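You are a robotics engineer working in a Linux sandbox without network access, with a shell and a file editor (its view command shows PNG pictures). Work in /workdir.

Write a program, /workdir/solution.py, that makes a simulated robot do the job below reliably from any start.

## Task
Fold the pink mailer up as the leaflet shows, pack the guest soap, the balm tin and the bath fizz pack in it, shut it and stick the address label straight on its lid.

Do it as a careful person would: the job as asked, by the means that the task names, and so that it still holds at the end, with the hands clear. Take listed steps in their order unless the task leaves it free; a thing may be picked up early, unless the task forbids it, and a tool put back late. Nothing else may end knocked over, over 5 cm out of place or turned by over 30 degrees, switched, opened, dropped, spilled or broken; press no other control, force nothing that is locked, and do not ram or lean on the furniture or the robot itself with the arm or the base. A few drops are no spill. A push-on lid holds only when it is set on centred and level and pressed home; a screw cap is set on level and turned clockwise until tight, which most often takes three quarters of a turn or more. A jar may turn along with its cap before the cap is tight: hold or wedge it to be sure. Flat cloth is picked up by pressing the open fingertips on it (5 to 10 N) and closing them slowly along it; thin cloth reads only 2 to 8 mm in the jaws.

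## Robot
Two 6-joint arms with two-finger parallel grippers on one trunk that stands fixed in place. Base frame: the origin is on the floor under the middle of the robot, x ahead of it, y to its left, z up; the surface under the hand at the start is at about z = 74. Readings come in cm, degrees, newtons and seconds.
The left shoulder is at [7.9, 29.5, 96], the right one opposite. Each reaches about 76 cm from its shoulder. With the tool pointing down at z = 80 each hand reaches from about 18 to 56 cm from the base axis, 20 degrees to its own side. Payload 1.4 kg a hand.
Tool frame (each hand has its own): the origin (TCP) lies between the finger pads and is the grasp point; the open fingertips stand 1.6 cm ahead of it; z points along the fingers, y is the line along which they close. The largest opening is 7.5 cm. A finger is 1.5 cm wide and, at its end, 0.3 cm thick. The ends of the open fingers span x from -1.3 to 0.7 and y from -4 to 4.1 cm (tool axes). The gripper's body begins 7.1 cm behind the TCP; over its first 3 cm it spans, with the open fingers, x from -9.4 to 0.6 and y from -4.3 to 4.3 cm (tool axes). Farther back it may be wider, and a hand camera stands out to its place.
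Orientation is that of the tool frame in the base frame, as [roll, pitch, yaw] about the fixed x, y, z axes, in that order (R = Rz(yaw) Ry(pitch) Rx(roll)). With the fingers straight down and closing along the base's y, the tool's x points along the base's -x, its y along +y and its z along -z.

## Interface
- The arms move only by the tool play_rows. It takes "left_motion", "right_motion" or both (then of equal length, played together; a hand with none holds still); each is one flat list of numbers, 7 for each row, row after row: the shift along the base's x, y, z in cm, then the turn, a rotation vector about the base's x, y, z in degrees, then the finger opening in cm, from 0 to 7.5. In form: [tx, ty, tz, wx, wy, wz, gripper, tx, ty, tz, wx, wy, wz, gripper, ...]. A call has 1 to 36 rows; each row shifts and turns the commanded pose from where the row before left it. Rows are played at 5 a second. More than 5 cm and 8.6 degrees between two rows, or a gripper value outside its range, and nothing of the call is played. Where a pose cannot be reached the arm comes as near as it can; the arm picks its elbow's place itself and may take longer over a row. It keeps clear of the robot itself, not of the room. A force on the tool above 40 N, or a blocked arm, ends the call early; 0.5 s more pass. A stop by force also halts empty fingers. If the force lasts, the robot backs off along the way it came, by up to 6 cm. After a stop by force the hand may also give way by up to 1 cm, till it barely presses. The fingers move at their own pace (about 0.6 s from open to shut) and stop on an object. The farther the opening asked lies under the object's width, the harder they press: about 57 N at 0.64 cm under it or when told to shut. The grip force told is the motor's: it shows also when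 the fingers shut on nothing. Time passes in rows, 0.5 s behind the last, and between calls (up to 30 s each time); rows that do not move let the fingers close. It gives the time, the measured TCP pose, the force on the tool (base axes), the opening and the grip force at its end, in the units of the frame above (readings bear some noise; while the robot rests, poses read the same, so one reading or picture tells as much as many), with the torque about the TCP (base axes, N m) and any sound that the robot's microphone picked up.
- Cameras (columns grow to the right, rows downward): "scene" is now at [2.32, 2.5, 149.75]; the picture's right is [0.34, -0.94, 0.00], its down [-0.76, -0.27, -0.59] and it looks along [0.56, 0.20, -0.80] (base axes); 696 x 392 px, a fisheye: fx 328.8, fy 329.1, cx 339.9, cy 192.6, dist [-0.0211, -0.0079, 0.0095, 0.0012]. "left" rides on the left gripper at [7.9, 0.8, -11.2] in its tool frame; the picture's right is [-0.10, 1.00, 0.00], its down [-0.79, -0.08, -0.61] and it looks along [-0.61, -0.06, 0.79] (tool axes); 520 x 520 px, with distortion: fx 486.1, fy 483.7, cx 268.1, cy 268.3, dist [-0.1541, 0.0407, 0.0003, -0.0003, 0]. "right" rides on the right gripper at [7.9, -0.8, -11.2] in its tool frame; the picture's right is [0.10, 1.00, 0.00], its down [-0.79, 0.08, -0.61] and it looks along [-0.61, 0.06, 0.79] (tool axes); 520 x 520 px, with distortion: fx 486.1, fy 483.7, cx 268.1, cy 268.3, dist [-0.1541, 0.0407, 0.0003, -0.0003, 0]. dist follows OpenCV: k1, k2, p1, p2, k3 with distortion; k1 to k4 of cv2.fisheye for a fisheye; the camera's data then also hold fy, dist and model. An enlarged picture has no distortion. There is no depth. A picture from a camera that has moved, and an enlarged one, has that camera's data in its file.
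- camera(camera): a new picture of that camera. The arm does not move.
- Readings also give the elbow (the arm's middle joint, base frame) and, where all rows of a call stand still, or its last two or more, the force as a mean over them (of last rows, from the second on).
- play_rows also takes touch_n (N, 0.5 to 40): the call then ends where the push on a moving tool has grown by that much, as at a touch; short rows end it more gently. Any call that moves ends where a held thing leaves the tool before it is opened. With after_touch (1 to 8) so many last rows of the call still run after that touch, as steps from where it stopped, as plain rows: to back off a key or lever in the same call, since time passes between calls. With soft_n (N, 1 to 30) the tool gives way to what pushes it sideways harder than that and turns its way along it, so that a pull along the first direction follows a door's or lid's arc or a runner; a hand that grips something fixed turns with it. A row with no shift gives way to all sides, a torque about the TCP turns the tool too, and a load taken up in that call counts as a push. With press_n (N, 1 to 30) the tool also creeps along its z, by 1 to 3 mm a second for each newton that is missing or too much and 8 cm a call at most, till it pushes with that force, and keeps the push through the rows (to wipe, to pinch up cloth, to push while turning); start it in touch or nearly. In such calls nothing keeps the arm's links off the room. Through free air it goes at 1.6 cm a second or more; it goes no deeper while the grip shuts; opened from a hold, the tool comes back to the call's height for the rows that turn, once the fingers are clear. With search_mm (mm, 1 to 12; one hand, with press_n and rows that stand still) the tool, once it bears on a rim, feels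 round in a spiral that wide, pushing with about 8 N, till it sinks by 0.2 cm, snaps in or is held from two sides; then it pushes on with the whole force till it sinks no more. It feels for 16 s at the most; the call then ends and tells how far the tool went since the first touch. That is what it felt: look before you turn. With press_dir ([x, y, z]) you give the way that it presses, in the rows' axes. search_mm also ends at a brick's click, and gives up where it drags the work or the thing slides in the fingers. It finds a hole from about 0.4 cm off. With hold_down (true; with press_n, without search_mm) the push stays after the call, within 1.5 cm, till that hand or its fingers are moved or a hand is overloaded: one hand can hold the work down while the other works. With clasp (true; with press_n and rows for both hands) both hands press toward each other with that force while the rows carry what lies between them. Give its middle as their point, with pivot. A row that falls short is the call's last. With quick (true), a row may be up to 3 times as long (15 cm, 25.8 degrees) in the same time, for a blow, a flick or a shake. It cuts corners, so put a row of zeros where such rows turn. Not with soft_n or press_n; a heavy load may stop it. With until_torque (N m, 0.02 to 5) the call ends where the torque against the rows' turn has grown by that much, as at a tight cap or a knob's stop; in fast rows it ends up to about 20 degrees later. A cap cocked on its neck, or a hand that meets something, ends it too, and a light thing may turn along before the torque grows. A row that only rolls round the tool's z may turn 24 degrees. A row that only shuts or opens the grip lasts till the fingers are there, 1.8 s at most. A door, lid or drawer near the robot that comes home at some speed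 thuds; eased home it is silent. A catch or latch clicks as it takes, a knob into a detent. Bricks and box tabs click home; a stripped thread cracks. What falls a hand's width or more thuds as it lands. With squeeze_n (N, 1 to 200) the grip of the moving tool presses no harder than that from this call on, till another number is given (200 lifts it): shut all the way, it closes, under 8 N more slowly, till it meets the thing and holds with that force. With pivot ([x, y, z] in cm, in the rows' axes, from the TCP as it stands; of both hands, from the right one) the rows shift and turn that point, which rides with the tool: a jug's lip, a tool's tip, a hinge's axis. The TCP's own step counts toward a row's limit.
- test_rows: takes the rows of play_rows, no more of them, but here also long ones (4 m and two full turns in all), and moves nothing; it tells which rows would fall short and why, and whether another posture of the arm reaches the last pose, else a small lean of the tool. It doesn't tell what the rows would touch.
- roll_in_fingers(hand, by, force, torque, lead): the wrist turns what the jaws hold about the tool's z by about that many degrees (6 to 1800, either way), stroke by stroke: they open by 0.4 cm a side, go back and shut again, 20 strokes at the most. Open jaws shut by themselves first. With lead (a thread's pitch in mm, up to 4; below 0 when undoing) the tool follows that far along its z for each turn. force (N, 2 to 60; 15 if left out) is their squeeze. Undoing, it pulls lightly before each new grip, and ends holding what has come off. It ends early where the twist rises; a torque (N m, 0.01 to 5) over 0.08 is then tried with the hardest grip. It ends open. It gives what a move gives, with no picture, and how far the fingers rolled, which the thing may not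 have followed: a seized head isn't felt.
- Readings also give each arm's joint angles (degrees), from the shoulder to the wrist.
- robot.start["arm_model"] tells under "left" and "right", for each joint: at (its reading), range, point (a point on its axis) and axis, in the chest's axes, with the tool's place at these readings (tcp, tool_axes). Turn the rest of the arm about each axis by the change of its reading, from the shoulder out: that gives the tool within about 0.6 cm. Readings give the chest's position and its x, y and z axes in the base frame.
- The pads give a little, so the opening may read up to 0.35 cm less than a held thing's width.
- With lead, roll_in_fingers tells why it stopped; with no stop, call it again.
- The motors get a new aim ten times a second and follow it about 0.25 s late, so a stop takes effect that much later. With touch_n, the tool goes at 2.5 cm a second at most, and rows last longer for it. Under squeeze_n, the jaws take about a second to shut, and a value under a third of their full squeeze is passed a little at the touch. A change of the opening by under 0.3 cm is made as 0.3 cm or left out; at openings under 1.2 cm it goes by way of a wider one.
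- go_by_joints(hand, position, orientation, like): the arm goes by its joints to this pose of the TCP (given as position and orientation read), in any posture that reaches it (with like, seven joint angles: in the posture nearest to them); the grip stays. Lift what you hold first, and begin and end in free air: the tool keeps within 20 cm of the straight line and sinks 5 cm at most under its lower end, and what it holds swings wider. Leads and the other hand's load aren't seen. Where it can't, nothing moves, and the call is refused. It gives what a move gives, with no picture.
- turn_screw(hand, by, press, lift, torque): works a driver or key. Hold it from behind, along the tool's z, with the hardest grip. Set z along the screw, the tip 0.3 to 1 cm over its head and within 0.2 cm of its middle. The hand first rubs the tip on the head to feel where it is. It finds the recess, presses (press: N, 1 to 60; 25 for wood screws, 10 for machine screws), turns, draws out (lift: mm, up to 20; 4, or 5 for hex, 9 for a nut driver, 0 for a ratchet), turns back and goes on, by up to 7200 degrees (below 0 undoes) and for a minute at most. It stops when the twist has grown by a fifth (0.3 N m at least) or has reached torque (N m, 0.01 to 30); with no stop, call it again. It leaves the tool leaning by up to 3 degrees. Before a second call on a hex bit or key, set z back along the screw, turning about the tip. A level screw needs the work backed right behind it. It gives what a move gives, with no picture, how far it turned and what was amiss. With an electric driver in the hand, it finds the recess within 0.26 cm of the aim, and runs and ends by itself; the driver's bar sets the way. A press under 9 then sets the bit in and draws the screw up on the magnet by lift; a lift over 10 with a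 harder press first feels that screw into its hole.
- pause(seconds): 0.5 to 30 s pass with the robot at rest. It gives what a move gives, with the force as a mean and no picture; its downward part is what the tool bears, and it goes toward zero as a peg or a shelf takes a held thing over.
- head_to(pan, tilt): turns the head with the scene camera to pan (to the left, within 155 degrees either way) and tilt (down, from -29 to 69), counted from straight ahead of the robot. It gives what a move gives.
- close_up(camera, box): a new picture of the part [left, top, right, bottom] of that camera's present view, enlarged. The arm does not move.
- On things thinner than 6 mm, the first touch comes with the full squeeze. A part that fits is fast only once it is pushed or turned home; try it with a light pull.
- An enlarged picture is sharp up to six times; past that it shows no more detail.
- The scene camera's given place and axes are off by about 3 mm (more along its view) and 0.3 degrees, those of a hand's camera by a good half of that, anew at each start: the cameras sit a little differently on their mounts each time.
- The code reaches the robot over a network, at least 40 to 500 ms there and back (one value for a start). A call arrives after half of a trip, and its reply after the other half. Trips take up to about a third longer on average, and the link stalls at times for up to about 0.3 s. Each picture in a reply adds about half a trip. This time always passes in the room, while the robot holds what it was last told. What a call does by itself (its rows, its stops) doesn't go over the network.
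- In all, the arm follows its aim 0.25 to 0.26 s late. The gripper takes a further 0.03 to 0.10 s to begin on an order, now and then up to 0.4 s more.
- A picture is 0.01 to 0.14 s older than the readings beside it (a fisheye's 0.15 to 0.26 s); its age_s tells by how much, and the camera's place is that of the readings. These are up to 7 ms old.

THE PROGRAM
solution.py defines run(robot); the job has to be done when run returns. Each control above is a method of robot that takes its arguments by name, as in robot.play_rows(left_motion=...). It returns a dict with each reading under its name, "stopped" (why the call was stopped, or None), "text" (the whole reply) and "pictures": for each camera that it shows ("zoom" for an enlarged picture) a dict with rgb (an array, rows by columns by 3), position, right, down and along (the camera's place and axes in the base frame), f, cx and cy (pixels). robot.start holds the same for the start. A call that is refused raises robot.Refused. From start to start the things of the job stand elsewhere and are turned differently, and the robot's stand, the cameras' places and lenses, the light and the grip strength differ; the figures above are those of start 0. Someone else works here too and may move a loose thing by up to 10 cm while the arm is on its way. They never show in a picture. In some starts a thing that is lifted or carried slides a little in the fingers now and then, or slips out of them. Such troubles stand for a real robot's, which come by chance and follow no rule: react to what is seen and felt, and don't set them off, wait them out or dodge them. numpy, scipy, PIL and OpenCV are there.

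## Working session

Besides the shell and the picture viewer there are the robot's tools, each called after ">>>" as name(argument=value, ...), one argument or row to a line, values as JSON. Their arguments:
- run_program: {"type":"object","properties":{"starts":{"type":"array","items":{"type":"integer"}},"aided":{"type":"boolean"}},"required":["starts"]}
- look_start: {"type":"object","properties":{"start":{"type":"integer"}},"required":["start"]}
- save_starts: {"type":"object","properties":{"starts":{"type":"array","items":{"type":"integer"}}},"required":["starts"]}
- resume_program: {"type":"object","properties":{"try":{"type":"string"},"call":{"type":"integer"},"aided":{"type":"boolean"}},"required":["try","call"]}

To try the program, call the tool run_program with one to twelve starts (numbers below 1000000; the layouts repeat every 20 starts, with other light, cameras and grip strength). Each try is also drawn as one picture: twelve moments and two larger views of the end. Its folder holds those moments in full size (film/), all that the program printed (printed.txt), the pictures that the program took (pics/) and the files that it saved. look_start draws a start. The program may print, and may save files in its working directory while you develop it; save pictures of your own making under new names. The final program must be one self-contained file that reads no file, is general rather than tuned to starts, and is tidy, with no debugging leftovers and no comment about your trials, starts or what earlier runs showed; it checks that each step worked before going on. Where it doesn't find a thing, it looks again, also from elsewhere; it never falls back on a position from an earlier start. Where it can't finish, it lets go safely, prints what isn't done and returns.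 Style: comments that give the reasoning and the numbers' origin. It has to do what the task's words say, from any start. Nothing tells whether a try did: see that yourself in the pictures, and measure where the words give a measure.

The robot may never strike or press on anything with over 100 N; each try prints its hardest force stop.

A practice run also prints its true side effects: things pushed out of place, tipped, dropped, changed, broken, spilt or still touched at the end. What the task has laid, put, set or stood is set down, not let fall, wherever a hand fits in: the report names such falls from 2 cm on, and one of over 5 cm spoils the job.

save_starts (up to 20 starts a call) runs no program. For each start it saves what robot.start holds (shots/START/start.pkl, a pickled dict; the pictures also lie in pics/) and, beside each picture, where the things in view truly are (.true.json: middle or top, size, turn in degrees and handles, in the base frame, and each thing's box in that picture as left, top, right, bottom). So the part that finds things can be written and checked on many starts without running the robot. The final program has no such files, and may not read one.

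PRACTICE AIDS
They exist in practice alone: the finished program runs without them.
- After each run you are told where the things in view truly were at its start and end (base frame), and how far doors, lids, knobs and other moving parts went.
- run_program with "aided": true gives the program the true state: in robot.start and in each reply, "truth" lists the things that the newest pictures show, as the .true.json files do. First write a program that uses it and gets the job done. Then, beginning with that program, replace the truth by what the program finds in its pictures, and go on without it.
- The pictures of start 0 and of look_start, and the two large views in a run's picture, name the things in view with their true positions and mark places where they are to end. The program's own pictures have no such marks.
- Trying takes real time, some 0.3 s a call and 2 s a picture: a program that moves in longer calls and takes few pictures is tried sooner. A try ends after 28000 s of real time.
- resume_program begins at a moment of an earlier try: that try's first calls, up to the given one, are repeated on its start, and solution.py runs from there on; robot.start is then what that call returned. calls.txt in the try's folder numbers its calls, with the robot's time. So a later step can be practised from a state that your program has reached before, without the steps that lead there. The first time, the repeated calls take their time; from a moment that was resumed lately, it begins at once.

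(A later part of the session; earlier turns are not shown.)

```bash
cd /workdir; ls; wc -l dev/*; ls runs | tail -12
```

```text
B
D
L
P
Q
S
build.sh
cal.pkl
data.py
dev
dev_bak_095
dev_bak_100
dev_bak_102
dev_bak_105
dev_bak_107
dry.py
ed.py
mkck.py
mont.py
opt.py
pics
runs
shots
solution.py
start0
terr.py
tlook.py
tthing.py
   123 dev/a_kin.py
    89 dev/b_model.py
    53 dev/b_shape.py
   272 dev/c_see.py
   361 dev/d_move.py
    88 dev/d_watch.py
   543 dev/e_job.py
    34 dev/exp.py
   335 dev/f_plan.py
    17 dev/kin0.py
    20 dev/lib.py
   199 dev/old_exp.txt
  1177 dev/probe.pkl
    48 dev/t1.py
     9 dev/t10.py
    26 dev/t2.py
    16 dev/t3.py
    30 dev/t4.py
    11 dev/t5.py
     6 dev/t6.py
    15 dev/t7.py
    19 dev/t8.py
    17 dev/t9.py
    35 dev/x1.py
   122 dev/z_dev.py
  3665 total
106_start17
106_start4
106_start7
107_start0
107_start13
107_start14
107_start16
107_start17
107_start18
107_start4
108_start6
109_start6
```

```bash
cd /workdir; cat dev/a_kin.py dev/b_model.py dev/b_shape.py
```

```text
import copy
import re
from functools import partial

import numpy as np
import cv2
from scipy.spatial.transform import Rotation as Rot
from scipy.optimize import least_squares

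HANDS = ("left", "right")
SIDE = {"left": 1, "right": -1}
OTHER = {"left": "right", "right": "left"}
X, Y, Z = np.eye(3)


def unit(v):
    v = np.asarray(v, float)
    return v / np.linalg.norm(v)


def rot(axis, deg):
    return cv2.Rodrigues(unit(axis) * np.radians(deg))[0]


def rotvec(R):
    """Rotation vector of R in degrees."""
    return Rot.from_matrix(R).as_rotvec(degrees=True)


def from_rotvec(w):
    return cv2.Rodrigues(np.radians(np.asarray(w, float)))[0]


def pose(R=None, p=(0, 0, 0)):
    T = np.eye(4)
    if R is not None:
        T[:3, :3] = R
    T[:3, 3] = p
    return T


def inv(T):
    return pose(T[:3, :3].T, -T[:3, :3].T @ T[:3, 3])


def apply(T, pts):
    return np.asarray(pts, float) @ T[:3, :3].T + T[:3, 3]


def about(point, axis, deg):
    R = rot(axis, deg)
    return pose(R, np.asarray(point) - R @ point)


UPPER, FORE, FORE_BEND, WRIST = 26.4, np.hypot(24.5, 6.0), np.degrees(np.arctan2(6.0, 24.5)), 7.4
TOOL_HOME = np.array([[0., 0, 1], [0, 1, 0], [-1, 0, 0]])
TCP_FROM_WRIST = np.array([4.4, 0, 16.63])
LOW = np.array([-140., -88, 2, -88, -88, -118])
HIGH = np.array([140., 118, 175, 88, 88, 118])


def links(hand, q):
    """Frames at the shoulder, elbow, wrist pitch, wrist centre and TCP."""
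    T1 = pose(rot(Z, q[0]), (6, 30 * SIDE[hand], 96)) @ pose(rot(Y, q[1]), (2, 0, 0))
    T2 = T1 @ pose(rot(Y, q[2] - 90), (0, 0, UPPER))
    T3 = T2 @ pose(rot(Y, q[3]), (24.5, 0, 6))
    T4 = T3 @ pose(rot(Z, q[4]) @ rot(X, q[5]) @ TOOL_HOME, (WRIST, 0, 0))
    return T1, T2, T3, T4, T4 @ pose(p=TCP_FROM_WRIST)


def fk(hand, q):
    return links(hand, q)[-1]


def ik(hand, T):
    """Joint angles for a TCP pose and the margin (degrees) to the nearest limit; below 0 it is out of reach."""
    R = T[:3, :3]
    w = T[:3, 3] - R @ TCP_FROM_WRIST - (6, 30 * SIDE[hand], 96)
    q1 = np.degrees(np.arctan2(w[1], w[0]))
    M = rot(Z, -q1) @ R @ TOOL_HOME.T
    pitch = np.arctan2(-M[2, 0], M[0, 0])
    if pitch < -np.pi / 2:
        pitch += 2 * np.pi
    q5 = np.degrees(np.arcsin(np.clip(M[1, 0], -1, 1)))
    q6 = np.degrees(np.arctan2(-M[1, 2], M[1, 1]))
    r, h = np.hypot(w[0], w[1]) - 2 - WRIST * np.cos(pitch), w[2] + WRIST * np.sin(pitch)
    d = np.hypot(r, h)
    bend = np.degrees(np.arccos(np.clip((d * d - UPPER ** 2 - FORE ** 2) / (2 * UPPER * FORE), -1, 1)))
    q2 = np.degrees(np.arctan2(r, h) - np.arccos(np.clip((d * d + UPPER ** 2 - FORE ** 2) / (2 * UPPER * d), -1, 1)))
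    q3 = bend + FORE_BEND
    q = np.array([q1, q2, q3, np.degrees(pitch) - q2 - q3 + 90, q5, q6])
    return q, min((q - LOW).min(), (HIGH - q).min(), 5 * (UPPER + FORE - 0.5 - d))


def read_joints(hand, reply):
    a, s = reply[hand + "_joint angles"], SIDE[hand]
    return np.array([-s * a[0], a[1], a[3], a[4], s * (a[5] - 90), -s * a[6]])


def read_pose(hand, reply):
    return pose(Rot.from_euler("xyz", reply[hand + "_orientation"], degrees=True).as_matrix(), reply[hand + "_position"])


def between(A, B):
    """The shift and the turn, in the base's axes, that lead from A to B."""
    return np.r_[B[:3, 3] - A[:3, 3], rotvec(B[:3, :3] @ A[:3, :3].T)]


def blend(A, B, t):
    return pose(from_rotvec(t * rotvec(B[:3, :3] @ A[:3, :3].T)) @ A[:3, :3], (1 - t) * A[:3, 3] + t * B[:3, 3])


def aim(heading, tilt, roll=0):
    """Tool axes: the fingers point down, leaning by tilt toward heading; at roll 0 the camera is on the near side."""
    return rot(Z, heading) @ rot(Y, -tilt) @ rot(Z, roll) @ np.diag([-1., 1, -1])


def jacobian(hand, q, point):
    """Shift (m) of a point of the tool and the tool's turn, for each radian of each joint."""
    T1, T2, T3, T4, T = links(hand, q)
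    axes = [Z, T1[:3, 1], T2[:3, 1], T3[:3, 1], T3[:3, 2], T4[:3, 2]]
    origins = [np.array([6, 30 * SIDE[hand], 96])] + [F[:3, 3] for F in (T1, T2, T3, T4, T4)]
    return np.array([np.r_[np.cross(a, apply(T, point) - o) / 100, a] for a, o in zip(axes, origins)]).T


CARD = 0.26


def _mirrored(half):
    return half + [(u, -v) for u, v in reversed(half)]


def _panels():
    notch = [(-11.05 + 1.1 * np.cos(a), 1.1 * np.sin(a)) for a in np.radians([90, 65, 40, 15])]
    ear = [(5.95, 8.48), (5.95, 13.45), (6.3, 13.8), (9.2, 13.8), (10.6, 11.4), (10.8, 8.48)]
    P = {
        "base": (None, (0, 0), None, _mirrored([(5.65, 8.83), (-5.65, 8.83)])),
        "front": ("base", (-5.65, 0), Y, _mirrored([(-5.65, 8.6), (-11.05, 8.6)] + notch)),
        "back": ("base", (5.65, 0), -Y, _mirrored([(5.65, 8.6), (11.0, 8.6)])),
        "lid": ("back", (10.96, 0), -Y, _mirrored([(10.96, 7.83), (22.1, 7.83)])),
        "tuck": ("lid", (21.96, 0), -Y, _mirrored([(21.96, 7.35), (24.9, 7.35), (25.9, 7.05), (26.65, 6.3), (26.95, 5.3)])),
    }
    for hand, s in SIDE.items():
        def side(points, su=1):
            return [(su * u, s * v) for u, v in points]
        P[hand + " outer"] = ("base", (0, s * 8.83), s * X, side([(5.78, 8.83), (5.78, 14.24), (-5.78, 14.24), (-5.78, 8.83)]))
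        P[hand + " top"] = (hand + " outer", (0, s * 14.12), s * X, side([(5.38, 14.12), (5.38, 14.82), (-5.38, 14.82), (-5.38, 14.12)]))
        P[hand + " inner"] = (hand + " top", (0, s * 14.82), s * X, side([(5.38, 14.82), (5.15, 20.02), (-5.15, 20.02), (-5.38, 14.82)]))
        P[hand + " front ear"] = ("front", (0, s * 8.48), s * X, side(ear, -1))
        P[hand + " back ear"] = ("back", (0, s * 8.48), s * X, side(ear))
        P[hand + " wing"] = ("lid", (0, s * 7.7), s * X, side(
            [(11.25, 7.7), (11.45, 8.7), (12.3, 9.85), (13.9, 11.1), (16.0, 12.2), (19.95, 12.2), (21.45, 7.7)]))
    return P


PANELS = _panels()


def panel_poses(angles):
    out = {}
    for name, (parent, pivot, axis, _) in PANELS.items():
        out[name] = pose(p=(0, 0, CARD / 2)) if parent is None else out[parent] @ about((*pivot, 0), axis, angles.get(name, 0))
    return out


def halved(image):
    return cv2.resize(image, None, fx=0.5, fy=0.5, interpolation=cv2.INTER_AREA)


class View:
    def __init__(self, pic):
        self.rgb = np.asarray(pic["rgb"], np.float32)
        axes = np.c_[pic["right"], pic["down"], pic["along"]]
        self.T = pose(Rot.from_matrix(axes).as_matrix(), pic["position"])
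        self.f, self.c = np.array([pic["f"], pic.get("fy", pic["f"])]), np.array([pic["cx"], pic["cy"]])
        self.model, self.k = pic.get("model"), pic.get("dist")

    def pixels(self, cam):
        """Pixels of points given in the camera's own frame."""
        xy = cam[..., :2] / np.maximum(cam[..., 2:], 1e-3)
        r2 = (xy ** 2).sum(-1, keepdims=True) + 1e-12
        if self.model == "fisheye":
            t = np.arctan(np.sqrt(r2))
            xy = xy * t * np.polyval([*self.k[3::-1], 1], t * t) / np.sqrt(r2)
        elif self.model:
            r2 = np.minimum(r2, 1.5)
            xy = xy * (1 + self.k[0] * r2 + self.k[1] * r2 ** 2 + self.k[4] * r2 ** 3)
        return xy * self.f + self.c

    def project(self, pts):
        return self.pixels(apply(inv(self.T), pts))

    def on_level(self, px, z):
        """Where the ray through a pixel of an enlarged picture, which has no distortion, meets the height z."""
        ray = self.T[:3, :3] @ np.r_[(px - self.c) / self.f, 1]
        return self.T[:3, 3] + ray * (z - self.T[2, 3]) / ray[2]

    def from_above(self, x, y, z, image=None):
        return self.sample(self.project(np.stack([x, y, np.full_like(x, z)], -1)), image)

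    def halved(self):
        view = copy.copy(self)
        view.rgb, view.f, view.c = halved(self.rgb), self.f / 2, self.c / 2 - 0.25
        return view

    def inside(self, px, margin=2):
        h, w = self.rgb.shape[:2]
        return (px[..., 0] >= margin) & (px[..., 0] < w - 1 - margin) & (px[..., 1] >= margin) & (px[..., 1] < h - 1 - margin)

    def sample(self, px, image=None):
        px = np.asarray(px, np.float32)
        return cv2.remap(self.rgb if image is None else image, px[..., 0], px[..., 1], cv2.INTER_LINEAR)


def block(xs, ys, zs):
    return np.array([(x, y, z) for x in xs for y in ys for z in zs], float)


def drum(a, b, radius, sides=8):
    axis = unit(np.subtract(b, a))
    spoke = radius * unit(np.cross(axis, (0.1, 0.2, 0.3)))
    return np.array([end + rot(axis, deg) @ spoke for end in np.array([a, b]) for deg in range(0, 360, 360 // sides)])


FINGER = [np.r_[block((-0.6, 0.6), (0, 0.3), [1.6]), block((-2.9, 0.6), (0, 0.7), [-0.9])],
          np.r_[block((-2.9, 0.6), (0, 0.7), [-0.9]), block((-6.3, 0.6), (0, 2.3), [-4.5])],
          np.r_[block((-6.3, 0.6), (0, 2.3), [-4.5]), block((-10.3, 0.6), (0, 2.3), (-5.8, -8.2))]]
PALM = [block((-10.2, 0.6), (-4.4, 4.4), (-7.1, -9.3)), block((-10, -7), (-1.5, 1.5), (-9, -12)), drum((-4.4, 0, -9.3), (-4.4, 0, -19), 3.2),
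        block((7.3, 10.2), (-2, 2), (-10.6, -13.8)), drum((8.5, 0, -13), (-1.5, 0, -12), 0.8)]
WRIST_PARTS = [block((4.4, 10.4), (-3, 3), (3, 9.0)), drum((0, -3.6, 0), (0, 3.6, 0), 3.6), block((0, 7.4), (-2.5, 2.5), (0, 6))]
FOREARM = [drum((4, 0, 6), (24.5, 0, 6), 3.2), block((-4, 8), (-4, 4), (-4, 9))]


def arm_parts(hand, q, width):
    """The arm as convex bodies (their corners in the base frame): the two fingertips first."""
    _, elbow, pitch, _, tcp = links(hand, q)
    fingers = [(part + (0, width / 2, 0)) * (1, s, 1) for part in FINGER for s in (1, -1)]
    return [apply(T, part) for T, parts in ((tcp, fingers + PALM), (pitch, WRIST_PARTS), (elbow, FOREARM)) for part in parts]


def _directions(n=700):
    z, turn = np.linspace(-1, 1, n), np.arange(n) * np.pi * (3 - np.sqrt(5))
    return np.r_[np.c_[np.sqrt(1 - z * z) * np.cos(turn), np.sqrt(1 - z * z) * np.sin(turn), z], np.eye(3), -np.eye(3)].T


DIRECTIONS = _directions()


class Fences:
    """Convex bodies to keep clear of."""

    def __init__(self, bodies):
        self.low = np.array([(body @ DIRECTIONS).min(0) for body in bodies], np.float32)

    def gaps(self, bodies):
        """The gap from each of these bodies to each fence: the widest slab that fits between the two."""
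        high = np.array([(body @ DIRECTIONS).max(0) for body in bodies], np.float32)
        return (self.low - high[:, None]).max(-1)


def panel_bodies(box, angles):
    return {name: apply(box @ T, [(u, v, z) for u, v in PANELS[name][3] for z in (-CARD / 2, CARD / 2)]) for name, T in panel_poses(angles).items()}


TRUNK = block((-10, 15.5), (-36, 36), (60, 85))
```

```bash
cd /workdir; cat dev/c_see.py
```

```text
def pinkness(rgb):
    return (rgb[..., 0] + rgb[..., 2] - 2 * rgb[..., 1]) / (rgb.sum(-1) + 30)


def flat_mask(scale, size, turn=0.0):
    """The flat blank seen from above: rows run along x, columns along y, the base's middle in the centre."""
    mask = np.zeros((size, size), np.uint8)
    for panel in PANELS.values():
        pts = np.array(panel[3]) @ rot(Z, turn)[:2, :2].T
        cv2.fillPoly(mask, [np.round(16 * (pts[:, ::-1] * scale + size // 2)).astype(np.int32)], 1, shift=4)
    return mask


def flat_outline():
    scale, size = 40, 2400
    mask = flat_mask(scale, size)
    c = max(cv2.findContours(mask, cv2.RETR_EXTERNAL, cv2.CHAIN_APPROX_NONE)[0], key=len)[:, 0, ::-1].astype(float)
    t = np.roll(c, -5, 0) - np.roll(c, 5, 0)
    n = (np.c_[t[:, 1], -t[:, 0]] / (np.linalg.norm(t, axis=1)[:, None] + 1e-9))[::12]
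    c = c[::12]
    free = mask[tuple((c + 0.6 * scale * n).astype(int).T)] == 0
    return np.c_[(c[free] - size // 2) / scale, np.full(free.sum(), CARD)], np.c_[n[free], np.zeros(free.sum())]


OUTLINE, OUTWARD = flat_outline()


def nudge(x):
    return pose(from_rotvec(x[3:6]), x[:3])


def level(x, y, z, yaw):
    return pose(rot(Z, yaw), (x, y, z))


def apart(A, B):
    """How far two places differ: cm of shift, with three degrees of turn counted as one."""
    return np.linalg.norm(between(A, B) / (1, 1, 1, 3, 3, 3))


def within(frame, place, length, width):
    return bool((abs(apply(inv(frame), place[:3, 3])[:2]) < (length, width)).all())


def yaw_of(T):
    return np.degrees(np.arctan2(T[1, 0], T[0, 0]))


def search_blank(view, table):
    scale, size = 2, 121
    x, y = np.meshgrid(np.arange(-20, 100, 1 / scale), np.arange(-70, 70, 1 / scale), indexing="ij")
    rgb = cv2.GaussianBlur(view.from_above(x, y, table), (0, 0), 0.8)
    p = pinkness(rgb)
    lit = rgb.mean(-1) > 90
    wood = np.percentile(p[lit & (x > 20) & (x < 65) & (abs(y) < 45)], 35)
    seen = ((p > wood + 0.05) & lit).astype(np.float32) - ((p < wood + 0.03) & lit)
    best = (-1,)
    for yaw in range(-180, 180, 3):
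        mask = flat_mask(scale, size, yaw)
        template = 1.5 * mask.astype(np.float32) - 0.5 * cv2.dilate(mask, np.ones((9, 9))).astype(np.float32)
        _, score, _, (col, row) = cv2.minMaxLoc(cv2.matchTemplate(seen, template, cv2.TM_CCORR))
        at = row + size // 2, col + size // 2
        best = max(best, (score / abs(template).sum(), x[at], y[at], table, yaw))
    return level(*best[1:]) if best[0] > 0.35 else None


class Sighting:
    """The flat blank's outline matched in one picture; blank is its pose in the camera's frame."""

    def __init__(self, view, blank, reaches):
        self.view, self.blank = view, blank
        rgb = view.rgb
        pink = cv2.GaussianBlur(rgb[..., 0] + rgb[..., 2] - 2 * rgb[..., 1], (0, 0), 1.2)
        box = np.ones((9, 9))
        dark = (rgb.mean(-1) < 0.5 * np.percentile(rgb.mean(-1), 80)).astype(np.uint8)
        hidden = cv2.dilate(cv2.morphologyEx(dark, cv2.MORPH_OPEN, box), box).astype(np.float32)
        x = np.zeros(6)
        for reach in reaches:
            p, along, out = (view.pixels(apply(self.blank, OUTLINE + 0.05 * d)) for d in (0, np.cross(Z, OUTWARD), OUTWARD))
            n = (along - p)[:, ::-1] * (-1, 1)
            n *= (np.sign(((out - p) * n).sum(1)) / (np.linalg.norm(n, axis=1) + 1e-9))[:, None]
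            steps = np.linspace(-reach, reach, max(41, 2 * reach + 1))
            line = p[:, None] + steps[:, None] * n[:, None]
            if reach > 5:
                edge = -np.gradient(view.sample(line, pink), steps, axis=1)
            else:
                slope = np.gradient(view.sample(line), steps, axis=1)
                edge = np.linalg.norm(slope, axis=-1) * (slope[..., 2] < 0)
            clear = view.inside(line, 4) & (view.sample(line, hidden) < 0.1)
            edge *= clear
            k = edge.argmax(1)
            visible = clear[:, len(steps) // 2]
            ok = (edge.max(1) > 3) & view.inside(p) & (k > 0) & (k < len(steps) - 1)
            self.points, self.normals, self.found = OUTLINE[ok], n[ok], line[ok, k[ok]]
            fit = least_squares(lambda x: np.r_[self.misfit(blank @ nudge(x)), x / (2, 2, 2, 4, 4, 4)], x, loss="cauchy", f_scale=reach / 6)
            x, self.blank = fit.x, blank @ nudge(fit.x)
        hits = (abs(self.misfit(self.blank)) < 1.5).sum()
        self.good = hits > 70 and hits > 0.7 * visible.sum()
        self.information = fit.jac.T @ fit.jac
        around = view.pixels(apply(self.blank, OUTLINE + 1.5 * OUTWARD))
        self.wood = np.median(view.sample(around[None])[0, ok], axis=0) if ok.any() else None

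    def misfit(self, blank):
        return ((self.view.pixels(apply(blank, self.points)) - self.found) * self.normals).sum(1)


def cut_edges(name):
    """The sides of a panel that are no creases, as strips of the card's thickness, and the ways they face."""
    corners = np.array([(u, v, 0) for u, v in PANELS[name][3]], float)
    creases = [((*pivot, 0), axis) for other, (parent, pivot, axis, _) in PANELS.items() if parent and name in (other, parent)]
    strips, facing = [], []
    for a, b in zip(corners, np.roll(corners, -1, 0)):
        if not any(abs(np.cross(np.array([a, b]) - pivot, axis)).max() < 0.25 for pivot, axis in creases):
            out = unit(np.cross(b - a, Z))
            strips.append(np.array([a, b, b, a]) + np.outer((1, 1, -1, -1), CARD / 2 * Z))
            facing.append(out * np.sign(out @ (a - corners.mean(0))))
    return corners, np.reshape(strips, (-1, 4, 3)), np.reshape(facing, (-1, 3))


SHAPES = {name: cut_edges(name) for name in PANELS}


def fill(image, px, value):
    cv2.fillPoly(image, [np.round(16 * np.clip(px, -1e4, 1e4)).astype(np.int32)], value, shift=4)


def shadow(view, bodies):
    """The pixels that convex bodies cover."""
    mask = np.zeros(view.rgb.shape[:2], np.uint8)
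    for body in bodies:
        fill(mask, cv2.convexHull(view.project(body).astype(np.float32)), 1)
    return mask


def climb(score, x, steps, rounds=4):
    """The nearest summit of a score, sought along one number after the other with ever shorter steps."""
    x, best = np.array(x, float), score(x)
    for scale in 0.5 ** np.arange(rounds):
        before = -np.inf
        while best > before:
            before = best
            for step in scale * np.r_[np.diag(steps), -np.diag(steps)]:
                while (trial := score(x + step)) > best:
                    x, best = x + step, trial
    return x, best


class Likeness:
    """How well a drawing of the mailer matches a picture. Its faces are pink; its cut edges show the flutes as a fine, hard pattern."""

    def __init__(self, view, wood, hiding):
        self.view = view.halved()
        grey, square = np.log(cv2.GaussianBlur(view.rgb[..., 1], (0, 0), 0.7) + 15), np.ones((7, 7))
        rough = cv2.morphologyEx(grey, cv2.MORPH_CLOSE, square) - cv2.morphologyEx(grey, cv2.MORPH_OPEN, square)
        free = 1 - cv2.dilate(shadow(self.view, hiding), square)
        pink = np.clip((pinkness(self.view.rgb) - pinkness(wood) - 0.05) / 0.03, -1, 1).astype(np.float32)
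        closed = cv2.morphologyEx(pink, cv2.MORPH_CLOSE, square[:5, :5])
        self.face = pink * free
        self.edge = cv2.GaussianBlur(np.clip(halved(rough) / 0.2 - 0.4, 0, 3) + closed - pink - 1, (0, 0), 0.7) * free

    def drawing(self, box, angles):
        """1 on faces and 2 on cut edges; the higher panels cover the lower."""
        image = np.zeros(self.face.shape, np.uint8)
        poses, seen = panel_poses(angles), inv(self.view.T) @ box
        for name in sorted(PANELS, key=lambda name: apply(poses[name], SHAPES[name][0])[:, 2].mean()):
            (corners, strips, facing), T = SHAPES[name], seen @ poses[name]
            fill(image, self.view.pixels(apply(T, corners)), 1)
            for strip in self.view.pixels(apply(T, strips[facing @ unit(inv(T)[:3, 3]) > 0.55])):
                fill(image, strip, 2)
        return image

    def score(self, box, angles):
        image = self.drawing(box, angles)
        return self.face[image == 1].sum() + self.edge[image == 2].sum()

    def share(self, box, angles):
        seen = self.face[self.drawing(box, angles) == 1]
        return (seen > 0).sum() / max(1, np.count_nonzero(seen))

    def placed(self, box, angles):
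        """The best match anywhere in the picture; one that lies far from the expected place must be clearly better."""
        found = [box]
        for turn in range(-40, 41, 8):
            turned = box @ pose(rot(Z, turn))
            overlap = cv2.matchTemplate(np.pad(self.face, 90), (self.drawing(turned, angles) > 0).astype(np.float32), cv2.TM_CCORR)
            turned[:3, 3] = self.view.on_level(self.view.project(box[:3, 3]) + cv2.minMaxLoc(overlap)[3] - 90, box[2, 3])
            found.append(turned)
        return max(found, key=lambda place: self.score(place, angles) - 150 * min(8, apart(place, box)))

    def fit(self, box, angles, loose):
        """The mailer's place and the angles of the loose panels."""
        def state(x):
            return box @ level(x[0], x[1], 0, x[2]), angles | dict(zip(loose, x[3:]))

        def score(x):
            return self.score(*state(x)) - 0.5 * abs(x[3:] - expected).sum()

        expected = np.array([angles[name] for name in loose])
        box, x = self.placed(box, angles), np.r_[0., 0, 0, expected]
        for _ in range(2):
            for k, name in enumerate(loose, 3):
                x = max([x] + [np.r_[x[:k], angle, x[k + 1:]] for angle in range(-60 * ("front ear" in name), 121, 2)], key=score)
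            x, _ = climb(score, x, [0.4, 0.4, 2] + [4] * len(loose))
        return state(x)


LABEL, TIN = "address label", "balm tin"
GIFTS = {"guest soap": (4.0, 6.2, 2.2), "bath fizz pack": (7.8, 3.8, 2.4), TIN: (4.7, 4.7, 2.1)}
BODIES = {name: block((-a / 2, a / 2), (-b / 2, b / 2), (0, c)) for name, (a, b, c) in (GIFTS | {LABEL: (9, 6, 0)}).items()}
BODIES[TIN] = drum((0, 0, 0), (0, 0, 2.1), 2.35, 24)
COLOURED = BODIES | {TIN: drum((0, 0, 1.2), (0, 0, 2.1), 2.35, 24)}
FEEDER = block((-1.8, 9.7), (-6, 6), (-7.5, 0))
BOARD = block((-11.5, 11.5), (-6, 6), (0, 0.8))


def colours(rgb, wood):
    """Masks of the colours that matter. Red and blue are taken against green, and all against the table's wood, which cancels the light's cast."""
    ratio = np.log((cv2.GaussianBlur(rgb, (0, 0), 1) + 8) / (wood + 8))
    red, blue, light = ratio[..., 0] - ratio[..., 1], ratio[..., 2] - ratio[..., 1], ratio.mean(-1)
    grey = (blue - red > 0.11) & (blue > 0.04) & (blue < 0.33) & (abs(red + 0.09) < 0.11)
    paper = light > np.maximum(-0.25, cv2.dilate(light, np.ones((len(light) // 4,) * 2)) - 0.3)
    return {"guest soap": (blue > 0.29) & (red > 0.03),
            "bath fizz pack": (red < -0.25) & (blue < 0.25) & (light > -1.6),
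            TIN: (blue < -0.27) & (red < 0.2),
            LABEL: grey & paper,
            "dark": (blue > 0) & (light < -0.4) | grey & ~paper,
            "clutter": (grey | (blue < -0.25)) & (light > -0.6) | (blue > 0.33) & (red < 0)}


def candidates(view, wood, name, z):
    """Middles of the patches, seen from above at height z, that have a thing's colour and about its size; the likeliest first."""
    x, y = np.meshgrid(np.arange(15, 75, 0.25), np.arange(-65, 65, 0.25), indexing="ij")
    masks = colours(view.from_above(x, y, z), wood)
    mask = masks[name].astype(np.uint8)
    mask = cv2.morphologyEx(cv2.morphologyEx(mask, cv2.MORPH_OPEN, np.ones((3, 3))), cv2.MORPH_CLOSE, np.ones((15, 15)))
    _, _, stats, middles = cv2.connectedComponentsWithStats(mask)
    misfit = abs(np.log(stats[:, cv2.CC_STAT_AREA] / 16 / np.ptp(BODIES[name][:, :2], axis=0).prod()))
    if name == LABEL:
        misfit += 1 - 3 * cv2.blur(masks["dark"].astype(np.float32), (60, 60))[tuple(middles[:, ::-1].astype(int).T)].clip(0, 0.4)
    return [level(15 + middles[k, 1] / 4, -65 + middles[k, 0] / 4, z, 0) for k in np.argsort(misfit)[:6] if misfit[k] < 1.1]


def match_thing(view, wood, name, guess, turns=(0,), near=False, hiding=()):
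    """The place near guess where a thing's outline covers most of its colour, and that colour's share in it, less what spills over.
    White is part of the wrappers, so it counts a little for them. Only a near camera can also tell the distance."""
    masks, free = colours(view.rgb, wood), shadow(view, hiding) == 0
    worth = np.select([masks[name], masks[LABEL]], [1, 0.3], -1).astype(np.float32)
    worth = cv2.morphologyEx(worth, cv2.MORPH_CLOSE, np.ones((9, 9))) * free
    body, ray = COLOURED[name], unit((guess - view.T)[:3, 3])
    across = unit(np.cross(ray, Z))
    axes = np.c_[across, np.cross(across, ray), ray] if near else guess[:3, :3] * (1, 1, 0)

    def place(x):
        return pose(p=axes @ x[:3]) @ guess @ pose(rot(Z, x[3]))

    def cover(body, x):
        return shadow(view, [apply(place(x), body)]) > 0

    def matt(x):
        """From near by, the tin's top mirrors the lamp or the dark hand: where it has no colour, it is left out."""
        return cover(body, x) > (cover(body[24:], x) & ~masks[name] if name == TIN and near else False)

    def score(x):
        return worth[matt(x)].sum() - 30 * abs(x[:2]).sum() - 700 * x[2] ** 2

    x = max((climb(score, np.r_[0., 0, 0, turn], (0.5, 0.5, 0.5, 8), 5) for turn in turns), key=lambda found: found[1])[0]
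    if name == LABEL and len(turns) > 1:
        x = max(x, x + (0, 0, 0, 180), key=lambda x: masks["dark"][cover(FEEDER, x)].sum())
    spill = masks[name][cover(body * (1.4, 1.4, 1), x) > cover(body, x)].sum()
    return place(x), (masks[name][matt(x) & free].sum() - 1.5 * spill) / ((matt(x) & free).sum() + 100)
```

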